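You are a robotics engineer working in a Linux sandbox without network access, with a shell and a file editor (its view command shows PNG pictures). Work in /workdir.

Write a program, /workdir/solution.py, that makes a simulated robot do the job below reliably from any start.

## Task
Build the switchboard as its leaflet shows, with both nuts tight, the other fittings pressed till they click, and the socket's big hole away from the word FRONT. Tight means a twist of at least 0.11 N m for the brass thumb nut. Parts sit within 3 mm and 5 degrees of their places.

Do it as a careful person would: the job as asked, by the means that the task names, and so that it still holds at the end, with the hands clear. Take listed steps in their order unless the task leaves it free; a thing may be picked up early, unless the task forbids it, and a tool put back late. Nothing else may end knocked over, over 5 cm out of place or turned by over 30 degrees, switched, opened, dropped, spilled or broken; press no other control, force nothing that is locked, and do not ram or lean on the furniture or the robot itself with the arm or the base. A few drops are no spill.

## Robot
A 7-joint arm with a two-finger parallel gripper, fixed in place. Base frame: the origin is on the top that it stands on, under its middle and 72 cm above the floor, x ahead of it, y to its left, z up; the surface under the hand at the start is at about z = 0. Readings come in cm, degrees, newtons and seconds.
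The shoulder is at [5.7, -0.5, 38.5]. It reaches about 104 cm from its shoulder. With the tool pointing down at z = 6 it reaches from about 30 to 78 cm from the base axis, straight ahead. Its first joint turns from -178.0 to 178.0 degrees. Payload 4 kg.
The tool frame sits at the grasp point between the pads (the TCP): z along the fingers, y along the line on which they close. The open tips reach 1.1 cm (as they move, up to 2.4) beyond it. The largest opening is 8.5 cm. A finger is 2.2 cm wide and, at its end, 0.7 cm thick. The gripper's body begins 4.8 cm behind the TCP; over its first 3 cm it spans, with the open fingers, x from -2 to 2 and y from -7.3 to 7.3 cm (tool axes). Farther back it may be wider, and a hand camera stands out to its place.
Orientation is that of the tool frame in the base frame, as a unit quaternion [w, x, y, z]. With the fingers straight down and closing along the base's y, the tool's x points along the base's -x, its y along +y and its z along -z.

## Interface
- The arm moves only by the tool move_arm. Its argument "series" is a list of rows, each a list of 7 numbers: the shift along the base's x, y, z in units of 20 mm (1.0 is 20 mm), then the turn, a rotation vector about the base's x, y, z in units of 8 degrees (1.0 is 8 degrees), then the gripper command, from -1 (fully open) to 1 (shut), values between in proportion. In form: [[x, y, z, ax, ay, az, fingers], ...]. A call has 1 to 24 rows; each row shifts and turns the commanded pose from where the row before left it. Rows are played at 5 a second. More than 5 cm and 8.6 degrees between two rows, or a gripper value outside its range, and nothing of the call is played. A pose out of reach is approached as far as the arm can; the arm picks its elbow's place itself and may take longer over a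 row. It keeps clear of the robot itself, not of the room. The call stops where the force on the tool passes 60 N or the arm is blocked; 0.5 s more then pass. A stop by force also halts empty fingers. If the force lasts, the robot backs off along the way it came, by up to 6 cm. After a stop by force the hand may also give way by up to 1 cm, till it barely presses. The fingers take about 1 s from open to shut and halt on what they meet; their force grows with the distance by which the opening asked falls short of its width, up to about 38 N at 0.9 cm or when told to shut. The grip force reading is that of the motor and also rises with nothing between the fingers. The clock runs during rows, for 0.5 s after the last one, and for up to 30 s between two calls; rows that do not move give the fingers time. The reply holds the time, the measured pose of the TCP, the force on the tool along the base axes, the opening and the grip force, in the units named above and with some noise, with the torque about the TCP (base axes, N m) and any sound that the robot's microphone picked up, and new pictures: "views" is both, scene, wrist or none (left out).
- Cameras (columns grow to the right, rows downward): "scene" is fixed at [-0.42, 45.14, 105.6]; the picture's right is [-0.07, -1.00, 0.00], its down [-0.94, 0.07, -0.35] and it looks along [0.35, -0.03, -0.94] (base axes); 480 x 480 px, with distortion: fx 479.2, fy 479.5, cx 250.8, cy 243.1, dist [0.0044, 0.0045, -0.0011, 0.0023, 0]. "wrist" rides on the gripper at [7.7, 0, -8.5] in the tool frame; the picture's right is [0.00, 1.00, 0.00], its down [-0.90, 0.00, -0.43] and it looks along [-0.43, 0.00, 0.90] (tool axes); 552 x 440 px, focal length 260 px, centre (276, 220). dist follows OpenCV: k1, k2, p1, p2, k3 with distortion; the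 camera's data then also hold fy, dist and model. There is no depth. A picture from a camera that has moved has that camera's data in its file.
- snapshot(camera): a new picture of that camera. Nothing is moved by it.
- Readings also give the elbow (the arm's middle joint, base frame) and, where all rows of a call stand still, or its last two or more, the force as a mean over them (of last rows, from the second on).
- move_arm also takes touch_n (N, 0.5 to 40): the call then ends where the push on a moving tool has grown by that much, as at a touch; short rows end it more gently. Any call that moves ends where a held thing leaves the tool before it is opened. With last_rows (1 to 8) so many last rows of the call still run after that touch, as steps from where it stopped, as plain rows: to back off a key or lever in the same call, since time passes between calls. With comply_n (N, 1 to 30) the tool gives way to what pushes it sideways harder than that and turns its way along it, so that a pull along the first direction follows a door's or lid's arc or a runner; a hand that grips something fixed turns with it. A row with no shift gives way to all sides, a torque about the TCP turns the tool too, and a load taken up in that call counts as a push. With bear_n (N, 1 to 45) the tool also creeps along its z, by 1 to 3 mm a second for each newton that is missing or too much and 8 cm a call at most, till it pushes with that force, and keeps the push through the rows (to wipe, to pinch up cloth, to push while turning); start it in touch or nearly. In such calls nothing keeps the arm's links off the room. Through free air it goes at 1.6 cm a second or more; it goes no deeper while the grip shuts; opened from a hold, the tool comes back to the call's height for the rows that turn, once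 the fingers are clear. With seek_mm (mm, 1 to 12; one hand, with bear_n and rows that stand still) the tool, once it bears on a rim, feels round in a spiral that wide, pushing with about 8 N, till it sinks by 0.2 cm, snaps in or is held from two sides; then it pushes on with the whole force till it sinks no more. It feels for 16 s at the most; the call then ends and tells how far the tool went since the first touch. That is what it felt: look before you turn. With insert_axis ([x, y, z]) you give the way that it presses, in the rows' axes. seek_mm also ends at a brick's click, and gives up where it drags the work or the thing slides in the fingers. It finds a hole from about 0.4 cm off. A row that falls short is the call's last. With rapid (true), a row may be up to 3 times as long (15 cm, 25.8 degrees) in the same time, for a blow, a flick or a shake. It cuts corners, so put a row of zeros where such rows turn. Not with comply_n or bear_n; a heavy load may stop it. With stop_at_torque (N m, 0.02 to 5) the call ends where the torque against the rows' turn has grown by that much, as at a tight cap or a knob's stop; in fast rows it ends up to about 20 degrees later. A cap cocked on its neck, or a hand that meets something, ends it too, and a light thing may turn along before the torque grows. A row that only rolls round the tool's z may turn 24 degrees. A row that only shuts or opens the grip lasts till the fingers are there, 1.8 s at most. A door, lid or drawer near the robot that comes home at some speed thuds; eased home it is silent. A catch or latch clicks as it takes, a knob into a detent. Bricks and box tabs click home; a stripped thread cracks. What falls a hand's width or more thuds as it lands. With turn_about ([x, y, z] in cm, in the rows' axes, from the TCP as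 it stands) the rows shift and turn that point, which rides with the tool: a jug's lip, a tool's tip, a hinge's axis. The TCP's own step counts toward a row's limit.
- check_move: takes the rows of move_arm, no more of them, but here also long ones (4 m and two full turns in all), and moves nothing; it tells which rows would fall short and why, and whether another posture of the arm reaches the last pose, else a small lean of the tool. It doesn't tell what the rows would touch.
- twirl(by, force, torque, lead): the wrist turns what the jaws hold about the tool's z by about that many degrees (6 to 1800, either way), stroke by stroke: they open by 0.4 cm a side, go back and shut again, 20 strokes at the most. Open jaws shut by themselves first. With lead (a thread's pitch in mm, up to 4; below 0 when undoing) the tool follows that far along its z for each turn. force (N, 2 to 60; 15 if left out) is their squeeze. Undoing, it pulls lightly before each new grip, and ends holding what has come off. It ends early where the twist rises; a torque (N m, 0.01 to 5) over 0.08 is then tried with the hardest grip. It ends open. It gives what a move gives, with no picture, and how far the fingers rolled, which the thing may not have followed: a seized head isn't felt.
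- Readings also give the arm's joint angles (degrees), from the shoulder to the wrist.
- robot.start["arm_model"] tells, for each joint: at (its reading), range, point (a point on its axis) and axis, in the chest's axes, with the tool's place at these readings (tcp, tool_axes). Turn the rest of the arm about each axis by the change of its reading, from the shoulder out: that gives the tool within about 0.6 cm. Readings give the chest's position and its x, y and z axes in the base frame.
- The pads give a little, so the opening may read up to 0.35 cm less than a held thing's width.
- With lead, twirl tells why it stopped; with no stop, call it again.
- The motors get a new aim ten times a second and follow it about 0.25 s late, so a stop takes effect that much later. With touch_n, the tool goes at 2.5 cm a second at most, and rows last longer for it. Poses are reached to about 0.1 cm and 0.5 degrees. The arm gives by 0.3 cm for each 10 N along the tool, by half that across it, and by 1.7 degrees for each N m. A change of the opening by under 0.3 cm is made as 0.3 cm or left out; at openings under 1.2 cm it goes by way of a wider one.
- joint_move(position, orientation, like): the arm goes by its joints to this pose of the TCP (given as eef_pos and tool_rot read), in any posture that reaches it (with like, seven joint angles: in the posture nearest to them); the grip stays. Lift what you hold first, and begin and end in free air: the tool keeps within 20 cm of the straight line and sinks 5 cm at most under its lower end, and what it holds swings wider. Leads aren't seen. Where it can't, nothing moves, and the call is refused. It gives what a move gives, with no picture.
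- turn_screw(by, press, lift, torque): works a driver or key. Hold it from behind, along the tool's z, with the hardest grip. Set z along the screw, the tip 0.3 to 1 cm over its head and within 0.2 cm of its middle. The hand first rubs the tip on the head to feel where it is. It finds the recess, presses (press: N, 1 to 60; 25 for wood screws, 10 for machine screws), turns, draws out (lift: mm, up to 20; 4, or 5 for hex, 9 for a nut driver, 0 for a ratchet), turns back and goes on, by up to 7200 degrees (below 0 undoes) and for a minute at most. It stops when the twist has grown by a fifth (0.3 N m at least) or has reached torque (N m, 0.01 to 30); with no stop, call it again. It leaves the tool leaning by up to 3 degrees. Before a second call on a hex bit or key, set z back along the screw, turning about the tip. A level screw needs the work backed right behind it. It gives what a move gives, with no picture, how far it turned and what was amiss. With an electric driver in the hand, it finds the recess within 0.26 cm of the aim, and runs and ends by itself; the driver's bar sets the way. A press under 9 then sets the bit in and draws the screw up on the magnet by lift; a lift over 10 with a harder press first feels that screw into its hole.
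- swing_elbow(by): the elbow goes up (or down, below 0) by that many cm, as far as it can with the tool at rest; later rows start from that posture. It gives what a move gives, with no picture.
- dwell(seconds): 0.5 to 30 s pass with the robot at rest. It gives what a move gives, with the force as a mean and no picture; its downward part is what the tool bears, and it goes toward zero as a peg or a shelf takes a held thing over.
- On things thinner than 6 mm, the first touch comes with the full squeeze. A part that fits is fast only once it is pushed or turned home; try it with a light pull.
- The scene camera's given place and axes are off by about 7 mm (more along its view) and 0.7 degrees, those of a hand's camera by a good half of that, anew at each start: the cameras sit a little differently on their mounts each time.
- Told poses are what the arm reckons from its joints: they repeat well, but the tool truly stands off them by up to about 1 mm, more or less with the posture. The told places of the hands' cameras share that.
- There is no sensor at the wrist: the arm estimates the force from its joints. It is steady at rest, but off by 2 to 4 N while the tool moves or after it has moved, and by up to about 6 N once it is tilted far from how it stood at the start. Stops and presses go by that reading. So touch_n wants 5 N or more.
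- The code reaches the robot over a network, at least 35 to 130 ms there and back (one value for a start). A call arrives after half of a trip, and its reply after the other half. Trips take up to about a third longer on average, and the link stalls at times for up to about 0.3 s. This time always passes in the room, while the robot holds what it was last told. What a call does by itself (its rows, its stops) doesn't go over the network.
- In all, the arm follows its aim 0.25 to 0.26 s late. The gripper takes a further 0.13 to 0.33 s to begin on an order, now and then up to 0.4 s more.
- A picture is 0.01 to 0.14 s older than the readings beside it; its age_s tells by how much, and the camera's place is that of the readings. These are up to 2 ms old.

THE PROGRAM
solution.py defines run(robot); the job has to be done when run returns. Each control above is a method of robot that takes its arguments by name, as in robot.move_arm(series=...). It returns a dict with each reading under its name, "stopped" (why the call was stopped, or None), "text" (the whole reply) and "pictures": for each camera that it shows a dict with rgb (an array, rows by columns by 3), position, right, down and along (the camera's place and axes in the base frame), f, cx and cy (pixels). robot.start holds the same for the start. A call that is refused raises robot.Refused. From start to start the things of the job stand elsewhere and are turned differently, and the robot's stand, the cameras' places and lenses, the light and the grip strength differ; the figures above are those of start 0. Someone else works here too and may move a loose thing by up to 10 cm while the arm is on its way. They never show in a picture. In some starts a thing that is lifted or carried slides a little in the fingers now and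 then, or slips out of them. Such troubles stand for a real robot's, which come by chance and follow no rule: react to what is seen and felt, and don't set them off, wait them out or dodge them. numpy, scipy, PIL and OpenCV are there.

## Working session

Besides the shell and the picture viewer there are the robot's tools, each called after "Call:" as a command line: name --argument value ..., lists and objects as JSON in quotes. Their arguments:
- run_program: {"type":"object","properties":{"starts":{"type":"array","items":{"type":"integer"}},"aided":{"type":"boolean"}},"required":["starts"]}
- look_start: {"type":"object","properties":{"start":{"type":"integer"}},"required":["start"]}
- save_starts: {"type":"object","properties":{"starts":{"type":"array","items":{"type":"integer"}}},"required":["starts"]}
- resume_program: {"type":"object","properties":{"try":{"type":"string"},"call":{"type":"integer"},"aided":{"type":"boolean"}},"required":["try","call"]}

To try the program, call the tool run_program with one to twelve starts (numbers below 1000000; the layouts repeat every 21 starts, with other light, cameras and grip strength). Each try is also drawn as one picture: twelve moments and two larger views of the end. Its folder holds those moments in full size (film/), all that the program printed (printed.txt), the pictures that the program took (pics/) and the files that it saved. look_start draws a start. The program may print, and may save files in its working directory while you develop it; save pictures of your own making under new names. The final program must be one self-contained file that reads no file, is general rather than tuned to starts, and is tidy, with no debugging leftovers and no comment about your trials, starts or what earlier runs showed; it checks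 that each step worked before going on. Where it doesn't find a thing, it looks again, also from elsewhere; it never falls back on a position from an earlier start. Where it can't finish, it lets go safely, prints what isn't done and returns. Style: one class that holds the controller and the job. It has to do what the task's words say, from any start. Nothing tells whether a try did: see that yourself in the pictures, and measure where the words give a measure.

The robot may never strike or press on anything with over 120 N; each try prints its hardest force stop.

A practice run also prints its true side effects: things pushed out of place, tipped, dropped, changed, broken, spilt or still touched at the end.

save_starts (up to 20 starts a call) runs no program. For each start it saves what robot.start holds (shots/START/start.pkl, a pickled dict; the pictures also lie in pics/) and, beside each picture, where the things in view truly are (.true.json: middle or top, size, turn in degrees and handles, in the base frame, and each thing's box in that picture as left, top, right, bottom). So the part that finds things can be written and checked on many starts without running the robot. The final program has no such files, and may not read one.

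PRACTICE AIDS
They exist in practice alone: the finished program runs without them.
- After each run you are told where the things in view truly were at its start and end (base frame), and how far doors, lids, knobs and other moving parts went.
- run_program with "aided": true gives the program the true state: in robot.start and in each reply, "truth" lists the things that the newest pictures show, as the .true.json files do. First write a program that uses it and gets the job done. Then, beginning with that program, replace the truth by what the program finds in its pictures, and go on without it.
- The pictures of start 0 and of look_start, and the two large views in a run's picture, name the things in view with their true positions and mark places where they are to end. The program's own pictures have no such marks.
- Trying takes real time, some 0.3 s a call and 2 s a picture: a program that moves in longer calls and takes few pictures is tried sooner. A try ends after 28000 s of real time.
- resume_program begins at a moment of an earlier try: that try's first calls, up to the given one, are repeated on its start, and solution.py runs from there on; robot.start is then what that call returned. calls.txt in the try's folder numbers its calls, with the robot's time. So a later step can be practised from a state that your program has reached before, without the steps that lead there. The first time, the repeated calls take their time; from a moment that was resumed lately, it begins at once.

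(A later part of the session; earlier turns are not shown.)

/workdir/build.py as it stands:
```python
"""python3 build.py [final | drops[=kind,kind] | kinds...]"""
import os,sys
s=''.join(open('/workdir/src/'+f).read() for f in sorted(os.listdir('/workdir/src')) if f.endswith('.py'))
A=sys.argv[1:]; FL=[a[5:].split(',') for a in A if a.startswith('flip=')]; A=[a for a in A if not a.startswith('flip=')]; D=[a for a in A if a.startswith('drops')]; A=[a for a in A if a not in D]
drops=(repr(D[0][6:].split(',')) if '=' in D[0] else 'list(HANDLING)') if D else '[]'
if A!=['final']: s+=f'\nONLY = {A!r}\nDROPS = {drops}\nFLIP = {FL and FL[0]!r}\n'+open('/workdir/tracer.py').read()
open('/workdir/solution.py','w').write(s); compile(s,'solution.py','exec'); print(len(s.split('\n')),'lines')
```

```bash
cd /workdir; cat tracer.py; cat seg.sh
```

```text
# ----- development tracing (not part of the final program)
import pickle as _pickle, time as _time, traceback as _tb
np.set_printoptions(precision=2, suppress=True, linewidth=200)
_STD = ('t:', 'eef_pos', 'tool_rot', 'ft_force', 'mean force', 'moment', 'grip_width', 'finger_force', 'joint', 'elbow', 'chest', 'truth')
def _d(v):
    if isinstance(v, SimpleNamespace) and hasattr(v, 'kind'):
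        R = v.pose[:3, :3]
        return f"{v.kind}{middle_of(v)} y{bearing(R[:, 0]) if abs(R[2, 2]) > .7 else bearing(R[:, 2]):.1f} up{R[2, 2]:.2f} ag{v.agreement:.2f} tr{v.trust:.2f}"
    if isinstance(v, SimpleNamespace) and hasattr(v, 'skew'):
        return f"grasp{polar(v.tool[None])[0].round(0)} fin{int(v.final)} p{v.pitch} sk{v.skew} w{v.width:.1f} c{v.cost:.0f}"
    if isinstance(v, np.ndarray) and v.shape == (4, 4): return f"P{v[:3, 3]}{polar(v[None])[0, 3:].round(0)}"
    if isinstance(v, SimpleNamespace): return 'pic'
    if isinstance(v, list): return f'[{len(v)}]'
    return str(v)
class _Robot:
    def __init__(s, robot, out):
        s.r, s.start, s.Refused, s.n, s.out, s.log = robot, robot.start, robot.Refused, 0, out, []
    def __getattr__(s, name):
        def f(**k):
            o = getattr(s.r, name)(**k); s.n += 1
            s.log.append((name, k, {a: ({c: {d: e for d, e in p.items() if d != 'rgb'} for c, p in b.items()} if a == 'pictures' else b) for a, b in o.items()}))
            extra = ' | '.join(l for l in o['text'].split('\n') if not l.startswith(_STD))
            if name == 'check_move':
                if 'every row' not in extra: s.out(f'  #{s.n} check {extra[:230]}')
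            elif name == 'swing_elbow': s.out(f"  #{s.n} swing q{np.round(o['joint angles']).astype(int)}")
            elif extra or set(k) - {'series', 'views'}:
                s.out(f"  #{s.n} {name[:5]} {dict((a, b) for a, b in k.items() if a in ('touch_n', 'seek_mm'))} z{o['eef_pos'][2]} F{o['ft_force']} w{o['grip_width']} {extra.replace('the commanded pose now lies on the row', '')[:200]}")
            return o
        return f
class Traced(SwitchboardBuilder):
    def __init__(s, robot):
        s.lines = []; s.depth = 0
        super().__init__(_Robot(robot, s.say))
    def say(s, text): s.lines.append(text)
    def dump(s):
        open('trace.txt', 'w').write('\n'.join(s.lines) + '\n'); _pickle.dump(s.robot.log, open('calls.pkl', 'wb'))
def _wrap(name, extra=None):
    inner = getattr(SwitchboardBuilder, name)
    def f(s, *a, **k):
        if name == 'plan_grasp' and s.held: return inner(s, *a, **k)
        if name == 'complete' and not a[2]: s.say(f'===== {a[:2]} t={s.reply["t"]}')
        try: r = inner(s, *a, **k)
        except RuntimeError as e:
            if not hasattr(e, 'told'): s.say(f'!! #{s.robot.n} t{s.reply["t"]:.0f} {name}: {e}'); e.told = 1
            raise
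        s.say(f'#{s.robot.n} t{s.reply["t"]:.0f} {name}({", ".join(map(_d, a)) if name not in ("plan_grasp", "take", "insert", "press_home", "recognise", "travel") else ""}) -> {_d(r)} {extra(s, *a) if extra else ""}')
        if name == 'complete': s.dump()
        return r
    setattr(Traced, name, f)
def _hold(s, *a):
    h = s.grasp.hold; return f'{h[:3, 3]} rot{np.degrees(h[:3, 2] * [1, 1, 0])}'
for _n, _e in dict(complete=None, plan_grasp=None, recognise=None, take=lambda s, *a: f"w{s.reply['grip_width']} " + (_hold(s) if s.held else ''),
                   plan_set_down=None, search=None, comb_assembly=None, find_assembly=None, tighten=None, take_off=None, unscrew=None, press_home=None,
                   settle=lambda s, g: f'err{(s.tool - g)[:3, 3]}{turn_between(g, s.tool)}',
                   insert=lambda s, k, seat: f'left{(s.tool - seat)[:3, 3]}', press=None,
                   measure_hold=lambda s, *a: _hold(s) + f' {_d(s.held)}',
                   follow_assembly=lambda s, *a: _d(s.base) + (' ' + _d(s.grid) if s.grid else ''),
                   calibrate=lambda s, *a: f'{s.lens[:3, 3]} {turn_between(np.eye(4), s.lens)}',
                   take_stock=lambda s, *a: '\n    ' + '\n    '.join([_d(p) for p in s.loose] + ['hint ' + _d(p) for p in s.hints[:6]])).items():
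    _wrap(_n, _e)
def _flip(b):
    """really turns the grid and the cover upside down first"""
    survey, seats = b.survey, b.seats
    b.seats = lambda kind, x, hold: seats(kind if b.grid or kind != 'cover' else 'grid', x, hold)
    def tilt(kind):
        b.picture(); return [(q['tilt'], q['centre']) for q in b.reply.get('truth') or [] if q['name'].startswith(kind)]
    def f(attempt):
        survey(attempt)
        for kind in FLIP:
            grips, marks, ways = HANDLING['cover'].grips, globals()['read_hollow'], globals()['grasps_of']
            if kind != 'back':
                HANDLING['cover'].grips = grips[:3] + [(X, (12.465, 0, .3), 3.67)]; globals()['read_hollow'] = lambda *a: None
            try:
                b.say(f'===== FLIP {kind}')
                if kind == 'back': kind = 'cover'
                else:
                    if not b.candidates(kind): b.search(kind, 0)
                    turn_over(b.candidates(kind)[0])
                b.fetch(kind, 0); b.say(f'TILT {tilt(kind)}'); b.set_down(0)
            except RuntimeError as e: b.say(f'FLIP failed {e}'); b.free_hand()
            HANDLING['cover'].grips = grips; globals()['read_hollow'] = marks
    b.survey = f
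ATTEMPTS = 5
def run(robot):
    b = Traced(robot); _pickle.dump(robot.start, open('start.pkl', 'wb'))
    b.steps = [s for s in b.steps if not ONLY or s[0] in ONLY]
    if ONLY:
        b.missing = lambda kind: sum(st[0] in family_of(kind) for st in b.steps + [s for s in LEAFLET if s[0] not in ONLY]) - sum(p.kind in family_of(kind) for p in b.loose)
    if FLIP: _flip(b)
    try: b.build()
    except Exception: print(_tb.format_exc()[-1500:]); b.say(_tb.format_exc())
    print('t', b.reply['t'], 'calls', b.robot.n); b.dump()
_pc, _why = posture_cost, []
def posture_cost(joints, path, distances):
    c = _pc(joints, path, distances)
    if c >= 50:
        A, P = postures(joints, path); E = np.array([P[:, 2] + (P[:, 4] - P[:, 2]) * k for k in (0, .25, .5)]); r = np.minimum(room_at(E, distances, []), E[..., 2]).min(0) - 6
        _why.append(f'c{c:.0f} max{np.abs(A).max(0).astype(int)} end{A[-1].astype(int)} room{r.min():.0f}@{r.argmin()}/{len(r)} elbow{P[r.argmin(), 2].round()}')
    return c
SwitchboardBuilder.routes.__globals__['posture_cost'] = posture_cost
def _tr(s, *a):
    r = f"{_d(a[0])} q{np.round(s.reply['joint angles']).astype(int)} {_why[0] if _why else ''}"; _why.clear(); return r
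_wrap('travel', _tr); _wrap('unwind', lambda s: f"q{np.round(s.reply['joint angles']).astype(int)}")
if DROPS:
    _move = SwitchboardBuilder.move
    def _dropping(s, path, step=4.9, rest=0, look=False, **guards):
        if not hasattr(s, 'rng'): s.rng, s.dropped = np.random.default_rng(int(s.robot.start['pictures']['wrist']['rgb'].sum())), set()
        if s.held and not np.isscalar(step) and len(s.steps) not in s.dropped and s.held.kind in DROPS and (look or s.rng.random() < .15):
            s.dropped.add(len(s.steps))
            rows = s.rows_to(list(path), step); n = len(rows)
            i = int(np.clip(s.rng.uniform(-1, 8), 0, max(n - s.rng.integers(2, 7), 0))); rows = [list(r) for r in rows[:i + 3]] + [[0.] * 7] * 2
            for j in range(i, len(rows)): rows[j] = rows[j][:6] + [float(max(-1, 1 - 2 * (s.grasp.width + 1.5) / OPEN))]
            part = s.held
            for j in range(0, len(rows), 24):
                try: s.call('move_arm', series=rows[j:j + 24])
                except RuntimeError: break
            s.aim = s.tool; s.lost, s.held = part, None
            s.say(f'DROP {part.kind} row {i}/{n} at {apply(inv(s.base.pose), middle_of(part))}')
            raise RuntimeError('DROP')
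        return _move(s, path, step, rest, look, **guards)
    Traced.move = _dropping
    _print = print
    def print(*a):
        if 'DROP' not in str(a[0]): _print(*a)
    _persist = SwitchboardBuilder.persist
    def _skipping(s, task, *a):
        global ATTEMPTS
        ATTEMPTS = 4; ok = _persist(s, task, *a)
        if a:
            seen = {}
            for _, _, o in s.robot.log[getattr(s, 'mark', 0):]:
                for q in o.get('truth') or []:
                    if a[0] in q['name'] and ('knob' in q['name']) == (a[0] == 'knob'): seen[q['name'], *np.round(np.array(q['centre']) / 2)] = (apply(inv(s.base.pose), q['centre']).round(1).tolist(), q.get('tilt'))
            s.mark = len(s.robot.log); s.say(f'TRUE {a} {list(seen.values())}')
        if not ok and a: print('FAILED', a); s.say(f'FAILED {a}'); s.lost = None; return a[0] not in ('grid', 'regulator')
        return ok
    Traced.persist = _skipping
#!/bin/bash
# seg.sh RUN "pattern of step" [width] [n]: main events of one step
awk -v p="===== \\\\($2" '$0 ~ /^=====/{on=($0 ~ p)} on' runs/$1/trace.txt | grep -v "travel()\|swing\|follow_assembly\|^    [a-z]\|take_stock\|settle\|check \|^  #.*move_\|unwind" | sed -E 's/ +/ /g; s/ t[0-9]+ / /' | cut -c1-${3:-150} | head -${4:-40}
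```

```bash
cd /workdir; python3 build.py flip=grid grid nut rocker
```

```text
2247 lines
```

Call:
run_program --starts '[188,189,190]' --aided true

```text
start 188: the program ran to its end; ended at 2024 s after 459 calls; force stops 0; side effects: none; picture: runs/040_start188/film.png
truly, at the start (base frame, cm): switchboard base middle [28.8, 27.5, 3.7], turned -90.0 degrees; grid frame middle [20.3, 25.0, 0.4], turned -90.0 degrees; terminal block middle [24.5, 51.8, 0.8], turned -86.0 degrees; brass thumb nut middle [31.4, 47.7, 0.5], turned 57.0 degrees; brass thumb nut middle [32.8, 2.4, 0.5], turned -102.0 degrees; rocker module middle [42.3, 63.0, 1.1], turned 87.0 degrees; rocker module middle [31.5, 54.7, 1.1], turned 59.0 degrees; rocker module middle [13.6, 31.5, 1.1], turned 167.0 degrees; fan regulator module middle [8.7, 45.4, 2.3], turned 69.0 degrees; red indicator module middle [53.1, 0.6, 1.1], turned -1.0 degrees; socket module middle [51.7, 61.6, 1.8], turned 122.0 degrees; black charger module middle [26.5, 69.5, 1.1], turned 81.0 degrees; cover plate middle [40.3, 24.6, 0.7], turned -89.0 degrees; regulator knob middle [41.1, 53.1, 0.8], turned -53.0 degrees
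truly, at the end (base frame, cm): switchboard base middle [29.0, 27.5, 3.7], turned -90.0 degrees; grid frame middle [29.1, 27.6, 6.0], turned -90.0 degrees; terminal block middle [24.5, 51.8, 0.8], turned -86.0 degrees; brass thumb nut middle [29.0, 39.9, 6.8], turned -52.0 degrees; brass thumb nut middle [29.0, 15.1, 6.8], turned -135.0 degrees; rocker module middle [29.1, 32.3, 6.2], turned 90.0 degrees; rocker module middle [29.1, 37.0, 6.2], turned 89.0 degrees; rocker module middle [29.1, 34.6, 6.2], turned -90.0 degrees; fan regulator module middle [8.7, 45.4, 2.3], turned 69.0 degrees; red indicator module middle [53.1, 0.6, 1.1], turned -1.0 degrees; socket module middle [51.7, 61.6, 1.8], turned 122.0 degrees; black charger module middle [26.5, 69.5, 1.1], turned 81.0 degrees; cover plate middle [40.3, 24.6, 0.7], turned -89.0 degrees; regulator knob middle [41.1, 53.1, 0.8], turned -53.0 degrees; switchboard leaflet middle [56.5, 31.7, 13.3], turned -86.0 degrees
The switchboard is built.
t 2024.4 calls 459

start 189: the program ran to its end; ended at 3439 s after 785 calls; force stops 0; side effects: none; picture: runs/040_start189/film.png
truly, at the start (base frame, cm): switchboard base middle [29.6, 35.3, 3.7], turned -88.0 degrees; grid frame middle [20.1, 32.2, 0.4], turned -90.0 degrees; terminal block middle [27.1, 70.2, 0.8], turned -75.0 degrees; brass thumb nut middle [36.0, 64.8, 0.5], turned -4.0 degrees; brass thumb nut middle [21.4, 11.8, 0.5], turned -52.0 degrees; rocker module middle [21.6, 56.6, 1.1], turned -92.0 degrees; rocker module middle [52.7, 77.3, 1.1], turned -58.0 degrees; rocker module middle [38.2, 12.5, 1.1], turned -80.0 degrees; fan regulator module middle [12.4, 49.5, 2.3], turned 51.0 degrees; red indicator module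 middle [52.8, 8.8, 1.1], turned 133.0 degrees; socket module middle [23.9, 79.8, 1.8], turned 77.0 degrees; black charger module middle [39.7, 59.4, 1.1], turned 55.0 degrees; cover plate middle [40.1, 31.5, 0.7], turned -90.0 degrees; regulator knob middle [12.2, 35.5, 0.8], turned -139.0 degrees
truly, at the end (base frame, cm): switchboard base middle [29.9, 35.2, 3.7], turned -89.0 degrees; grid frame middle [29.9, 35.1, 6.0], turned -89.0 degrees; terminal block middle [27.1, 70.2, 0.8], turned -75.0 degrees; brass thumb nut middle [29.6, 47.6, 6.8], turned 65.0 degrees; brass thumb nut middle [30.1, 22.8, 6.8], turned 119.0 degrees; rocker module middle [29.8, 42.2, 6.1], turned 91.0 degrees; rocker module middle [29.8, 39.8, 6.1], turned -90.0 degrees; rocker module middle [29.7, 44.6, 6.1], turned 91.0 degrees; fan regulator module middle [12.4, 49.5, 2.3], turned 51.0 degrees; red indicator module middle [52.8, 8.8, 1.1], turned 133.0 degrees; socket module middle [23.9, 79.8, 1.8], turned 77.0 degrees; black charger module middle [39.7, 59.4, 1.1], turned 55.0 degrees; cover plate middle [40.1, 31.5, 0.7], turned -90.0 degrees; regulator knob middle [12.2, 35.5, 0.8], turned -139.0 degrees; switchboard leaflet middle [57.0, 45.8, 13.3], turned -88.0 degrees; steel thumb nut middle [28.8, 3.5, 0.5], turned -90.0 degrees
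Setback: the grid slipped out of the fingers.
Setback: the grid slipped out of the fingers.
Setback: the rocker slipped out of the fingers.
In place, but no click was heard: rocker, rocker, rocker.
t 3439.0 calls 785

start 190: the program ran to its end; ended at 775 s after 221 calls; force stops 0; side effects: none; picture: runs/040_start190/film.png
truly, at the start (base frame, cm): switchboard base middle [31.2, 30.1, 3.7], turned -88.0 degrees; grid frame middle [18.8, 30.1, 0.4], turned -99.0 degrees; terminal block middle [35.2, 50.9, 0.8], turned -46.0 degrees; brass thumb nut middle [19.1, 47.8, 0.5], turned 103.0 degrees; rocker module middle [14.1, 62.2, 1.1], turned 131.0 degrees; rocker module middle [26.2, 50.7, 1.1], turned -45.0 degrees; rocker module middle [23.5, 6.4, 1.1], turned 26.0 degrees; fan regulator module middle [44.6, 68.6, 2.3], turned 3.0 degrees; red indicator module middle [44.3, 10.2, 1.1], turned 114.0 degrees; socket module middle [28.2, 60.4, 1.8], turned -177.0 degrees; black charger module middle [17.1, 71.0, 1.1], turned -7.0 degrees; cover plate middle [40.8, 30.0, 0.7], turned -90.0 degrees; regulator knob middle [31.4, 77.4, 0.8], turned -52.0 degrees; switchboard leaflet middle [56.0, 37.2, 13.3], turned -91.0 degrees; steel thumb nut middle [34.8, -1.5, 0.5], turned -90.0 degrees; steel thumb nut middle [28.8, -1.5, 0.5], turned -90.0 degrees
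truly, at the end (base frame, cm): switchboard base middle [31.1, 30.1, 3.7], turned -88.0 degrees; grid frame middle [31.1, 30.2, 6.0], turned -88.0 degrees; terminal block middle [35.2, 50.9, 0.8], turned -46.0 degrees; brass thumb nut middle [30.7, 42.5, 6.8], turned 78.0 degrees; brass thumb nut middle [31.6, 17.7, 6.8], turned -62.0 degrees; rocker module middle [30.9, 34.9, 6.2], turned 92.0 degrees; rocker module middle [30.8, 37.2, 6.2], turned -88.0 degrees; rocker module middle [30.7, 39.6, 6.2], turned 92.0 degrees; fan regulator module middle [44.6, 68.6, 2.3], turned 3.0 degrees; red indicator module middle [44.3, 10.2, 1.1], turned 114.0 degrees; socket module middle [28.2, 60.4, 1.8], turned -177.0 degrees; black charger module middle [17.1, 71.0, 1.1], turned -7.0 degrees; cover plate middle [40.8, 30.0, 0.7], turned -90.0 degrees; regulator knob middle [31.4, 77.4, 0.8], turned -52.0 degrees; switchboard leaflet middle [56.0, 37.2, 13.3], turned -91.0 degrees
The switchboard is built.
t 775.3 calls 221
```

```bash
cd /workdir; grep -n "=====\|!!\|TILT\|FLIP\|take_off\|plan_set_down\|heard" runs/040_start189/trace.txt | cut -c1-170 | head -90; echo; grep -n "=====\|!!\|TILT\|FLIP" runs/040_start190/trace.txt | cut -c1-170 | head
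```

```text
34:===== FLIP grid
47:#24 t72 plan_set_down(0) -> P[ 6.79 61.83  2.76][66. -2. 88.] 
89:TILT [(180, [8.4, 63.8, 3.7])]
90:#44 t116 plan_set_down(0) -> P[ 3.98 58.75  2.71][-5.  7. 36.] 
96:===== ('grid', 0) t=123.2
121:===== ('nut', -12.4) t=147.0
160:===== ('nut', 12.4) t=373.5
199:===== ('rocker', -9.4) t=594.0
212:#130 t615 plan_set_down(-9.4) -> P[ 7.45 64.47  3.71][63.  7. 96.] 
268:===== ('rocker', -7.050000000000001) t=702.3
279:#179 t714 plan_set_down(-7.050000000000001) -> P[ 7.49 64.46  3.37][70. 10. 98.] 
345:#227 t813 take_off(rocker[29.52 42.3   9.41] y-89.0 up1.00 ag0.78 tr1.40, 0) -> None 
347:#228 t815 plan_set_down(0) -> P[17.37 63.54  4.43][ 0. -0. 20.] 
362:#240 t836 take_off(rocker[29.54 44.6   9.44] y-88.5 up1.00 ag0.88 tr1.34, 0) -> None 
364:#241 t838 plan_set_down(0) -> P[ 6.16 59.71  4.81][-0. -0. 30.] 
387:#260 t1072 take_off(nut[30.   22.92  6.85] y0.0 up1.00 ag0.82 tr1.24, 0) -> None 
389:#261 t1074 plan_set_down(0) -> P[18.68 27.19  2.63][  0.   0. 107.] 
413:#281 t1328 take_off(nut[29.44 47.74  6.85] y0.0 up1.00 ag0.77 tr1.36, 0) -> None 
415:#282 t1329 plan_set_down(0) -> P[28.23 61.08  2.63][ 0.  0. 91.] 
430:#294 t1353 take_off(grid[29.36 35.24  9.35] y-88.3 up1.00 ag0.63 tr1.45, 0) -> None 
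431:===== ('grid', 0) t=1352.6
433:#295 t1354 plan_set_down(0) -> P[ 5.1  32.19  2.62][  7.   5. -55.] 
449:#307 t1377 plan_set_down(0) -> P[37.17 11.58  3.47][ -24.   42. -150.] 
451:!! #309 t1382 travel: the grid slipped out of the fingers
499:===== ('nut', -12.4) t=1424.4
539:===== ('nut', 12.4) t=1644.3
578:===== ('rocker', -9.4) t=1871.9
628:===== ('rocker', -7.050000000000001) t=1947.4
684:#463 t2027 take_off(rocker[29.43 42.77  9.37] y-88.6 up1.00 ag0.76 tr1.46, 0) -> None 
686:#464 t2028 plan_set_down(0) -> P[17.32 63.85  4.58][-3.  8. 19.] 
700:#475 t2048 take_off(rocker[29.39 45.18  9.37] y-88.6 up1.00 ag0.74 tr1.47, 0) -> None 
702:#476 t2049 plan_set_down(0) -> P[ 6.06 59.89  4.58][-4.  7. 28.] 
725:#495 t2285 take_off(nut[29.94 23.04  6.85] y0.0 up1.00 ag0.79 tr1.30, 0) -> None 
727:#496 t2287 plan_set_down(0) -> P[18.68 27.19  2.63][  0.   0. 107.] 
751:#516 t2543 take_off(nut[29.45 47.88  6.85] y0.0 up1.00 ag0.74 tr1.37, 0) -> None 
753:#517 t2545 plan_set_down(0) -> P[28.23 61.08  2.63][ 0.  0. 92.] 
768:#529 t2566 take_off(grid[29.3  35.34  9.37] y-88.7 up1.00 ag0.70 tr1.48, 0) -> None 
769:===== ('grid', 0) t=2565.8
771:#530 t2568 plan_set_down(0) -> P[ 4.99 32.13  2.65][  7.   5. -55.] 
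787:#542 t2591 plan_set_down(0) -> P[37.13 11.47  3.58][ -24.   42. -150.] 
789:!! #544 t2595 travel: the grid slipped out of the fingers
840:===== ('nut', -12.4) t=2639.0
884:===== ('nut', 12.4) t=2871.2
923:===== ('rocker', -9.4) t=3096.7
974:===== ('rocker', -7.050000000000001) t=3175.6
987:!! #671 t3192 travel: the rocker slipped out of the fingers
1016:#682 t3212 plan_set_down(-7.050000000000001) -> P[ 7.59 64.42  3.46][70. 10. 98.] 
1070:===== ('rocker', -4.7) t=3295.4
1081:#729 t3310 plan_set_down(-4.7) -> P[17.86 63.54  2.52][ 40. -13.  67.] 
1098:#742 t3336 plan_set_down(-4.7) -> P[18.31 63.15  3.65][54. -6. 84.] 

21:===== FLIP grid
32:!! #25 t71 travel: the grid slipped out of the fingers
33:FLIP failed the grid slipped out of the fingers
34:===== ('grid', 0) t=71.2
70:===== ('nut', -12.4) t=109.9
92:===== ('nut', 12.4) t=330.9
123:===== ('rocker', -9.4) t=576.9
160:===== ('rocker', -7.050000000000001) t=663.7
186:===== ('rocker', -4.7) t=720.5
```

```bash
cd /workdir; sed -n '433,470p' runs/040_start189/trace.txt | cut -c1-200 | grep -v "^    "; echo; sed -n '21,45p' runs/040_start190/trace.txt | cut -c1-200| grep -v "^    "; echo; grep -n "plan_grasp\|take()\|set_down" runs/040_start188/trace.txt | sed -n '1,8p' | cut -c1-170; awk '/take_off\(grid/{on=1} on' runs/040_start188/trace.txt | grep "plan_grasp\|take()\|set_down" | head -12 | cut -c1-170
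```

```text
#295 t1354 plan_set_down(0) -> P[ 5.1  32.19  2.62][  7.   5. -55.] 
  #297 move_ {} z5.19 F[-0.3, -0.9, 1.2] w2.56 stops so far: 1
#297 t1362 travel() -> True P[ 5.1  32.19  5.12][  7.   5. -55.] q[ 96  48  15 127 -59  21   3] 
  #298 move_ {'touch_n': 7} z2.74 F[-0.5, -0.3, 3.0] w2.56 stops so far: 1
  #299 move_ {} z2.53 F[0.2, -0.3, 0.1] w4.16 stops so far: 1
  #300 move_ {} z8.04 F[-0.4, 0.8, 0.1] w4.16 stops so far: 1
#300 t1367 plan_grasp() -> grasp[ 68.  46.   3.  26.  33. -38.] fin0 p-42 sk0 w2.6 c168 
  #302 move_ {} z7.86 F[-0.9, 0.2, -0.4] w4.16 stops so far: 1
#302 t1370 travel() -> True P[ 9.57 34.78  7.79][ 24.  35. -35.] q[ 77  62  20  95 -40  72  -2] 
#302 t1370 recognise() -> grid[ 6.11 30.06  0.41] y120.2 up-1.00 ag0.89 tr1.35 
#302 t1370 plan_grasp() -> grasp[ 68.  46.   3.  26.  33. -38.] fin0 p-42 sk0 w2.6 c167 
  #304 move_ {} z6.36 F[-1.0, 0.1, 1.0] w4.16 stops so far: 1
  #305 move_ {'touch_n': 10} z2.68 F[-0.3, 0.5, 0.5] w4.16 stops so far: 1
  #306 move_ {} z2.67 F[0.1, 1.4, -1.3] w2.56 stops so far: 1
  #307 move_ {} z6.0 F[-1.7, -0.2, -0.6] w2.56 stops so far: 1
#307 t1377 take() -> True w2.56 [0.71 2.35 1.86] rot[38.36 -0.    0.  ]
#307 t1377 plan_set_down(0) -> P[37.17 11.58  3.47][ -24.   42. -150.] 
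  #309 move_ {} z17.03 F[-0.8, 1.4, 1.3] w0.0 stops so far: 1 | stopped in row 8: the held thing left the tool; the commanded pose is now the measured one
!! #309 t1382 travel: the grid slipped out of the fingers
  #311 move_ {} z19.59 F[0.5, -0.2, 0.3] w8.53 stops so far: 1
#311 t1388 travel() -> True P[ 8.49 26.91 19.5 ][  0.   0. -55.] q[ 84  18   0 136   0  27 -54] 
  #313 move_ {} z19.53 F[1.2, -1.5, 0.4] w8.53 stops so far: 1
#313 t1394 travel() -> True P[ 7.86 27.88 19.5 ][ 0.  0. 64.] q[ 59  23 -34 133  25  30  37] 
#313 t1394 follow_assembly([2]) -> True base[29.65 35.29  3.7 ] y-88.4 up1.00 ag0.77 tr0.87
#313 t1394 take_stock([2], [ 8.17 31.24  0.  ], 24) -> None 

===== FLIP grid
#13 t37 plan_grasp() -> grasp[ 90.  30.   3. -24.   4.  81.] fin0 p-24 sk0 w2.6 c180 
  #14 swing q[  65   34    6  120   -7   27 -143]
  #15 check would fall short: row 22 (row 22: the arm would meet the robot's body; short by 5.3 cm and 6.0 degrees; another posture of the arm reaches the last pose)
#18 t58 travel() -> True P[15.53 28.25  9.09][-23.   6.  76.] q[ 74  49 -29 134  82  45  -5] 
#18 t58 recognise() -> grid[18.7  30.11  0.38] y-99.1 up-1.00 ag0.92 tr1.40 
#18 t58 plan_grasp() -> grasp[ 90.  30.   3. -24.   4.  81.] fin0 p-24 sk0 w2.6 c173 
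  #21 move_ {'touch_n': 10} z2.6 F[0.8, 0.9, 0.8] w4.16 
#23 t65 take() -> True w2.56 [0.78 2.35 1.69] rot[23.36  0.    0.  ]
#23 t65 plan_set_down(0) -> P[ 6.78 36.84  2.72][ 63.  20. 108.] 
  #25 move_ {} z29.21 F[1.6, 1.9, 1.1] w0.0 stopped in row 12: the held thing left the tool; the commanded pose is now the measured one
!! #25 t71 travel: the grid slipped out of the fingers
FLIP failed the grid slipped out of the fingers
===== ('grid', 0) t=71.2
#27 t76 travel() -> True P[24.03 20.04 19.5 ][ 0.  0. 42.] q[ 25  20 -28 135  20  28  20] c85 max[ 73 108  62 134  90  44  86] end[ -4 108 -59 113  48  28  83] room-0@20/24 elbow[46. -7. 26.]
#29 t79 travel() -> True P[14.79 26.05 19.5 ][ 0.  0. 49.] q[ 43  23 -36 134  26  30  20] 
#29 t79 follow_assembly([2]) -> True base[31.06 30.15  3.7 ] y-87.7 up1.00 ag0.78 tr1.20
#29 t79 take_stock([2], [17.49 30.23  0.  ], 24) -> None 

25:#14 t42 plan_grasp() -> grasp[ 40.  35.   3.  15.  18. -40.] fin0 p-24 sk0 w2.6 c183 
29:#17 t60 plan_grasp() -> grasp[ 40.  35.   3.  15.  18. -40.] fin0 p-24 sk0 w2.6 c179 
31:#22 t66 take() -> True w2.57 [ 0.74 -2.35  1.83] rot[23.28  0.    0.  ]
32:#22 t66 plan_set_down(0) -> P[ 9.23 65.85  2.82][66. -2. 88.] 
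60:#35 t102 plan_grasp() -> grasp[86. 66.  2. -0. -0. 64.] fin1 p0 sk0 w2.6 c3 
63:#37 t106 plan_grasp() -> grasp[86. 66.  3. -0. -0. 64.] fin1 p0 sk0 w2.6 c2 
65:#42 t114 take() -> True w2.57 [ 0.02 -2.35  2.59] rot[ 0. -0. -0.]
67:#43 t115 plan_set_down(0) -> P[ 7.19 62.03  2.59][-0.  0. 61.] 
#291 t1351 plan_set_down(0) -> P[ 7.81 28.5   2.54][  0.   0. -36.] 
#296 t1361 plan_grasp() -> grasp[ 73.  44.   3.  13.  30. -23.] fin0 p-33 sk0 w2.6 c169 
#298 t1365 plan_grasp() -> grasp[ 73.  44.   3.  13.  30. -23.] fin0 p-33 sk0 w2.6 c168 
#303 t1372 take() -> True w2.57 [ 0.68 -2.35  1.78] rot[31.19  0.    0.  ]
#303 t1372 plan_set_down(0) -> P[31.65 56.2   3.15][-56. -10. -80.] 
#306 t1380 plan_set_down(0) -> P[18.19 56.09  3.15][ 51.  25. 116.] 
#318 t1411 plan_grasp() -> grasp[81. 59.  3. -8.  2. 89.] fin1 p-8 sk0 w2.6 c3 
#320 t1419 plan_grasp() -> grasp[81. 59.  3. -8.  2. 89.] fin1 p-8 sk0 w2.6 c3 
#325 t1426 take() -> True w2.57 [ 0.19 -2.35  2.7 ] rot[-7.97 -0.   -0.  ]
#335 t1445 plan_grasp() -> grasp[ 71.  48.   3.   5.   6. -41.] fin1 p-8 sk0 w2.1 c1 
#338 t1451 plan_grasp() -> grasp[ 71.  48.   3.   5.   6. -41.] fin1 p-8 sk0 w2.1 c1 
#343 t1458 take() -> True w2.07 [0.12 0.   2.69] rot[-7.97 -0.   -0.  ]
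```

```bash
cd /workdir; python3 build.py final; awk 'length>120' solution.py | wc -l; grep -n "print(\|open(\|truth\|TODO" solution.py; python3 -m pyflakes solution.py 2>&1 | head; cp solution.py sol_041.py; cp -r src src_041
```

```text
2105 lines
0
2064:                print(f'Setback: {error}.')
2096:            print(f'Not fitted: {", ".join(kind for kind, _ in self.steps)}.')
2098:            print(f'In place, but no click was heard: {", ".join(silent)}.')
2100:            print('The switchboard is built.')
python3.13: No module named pyflakes
```

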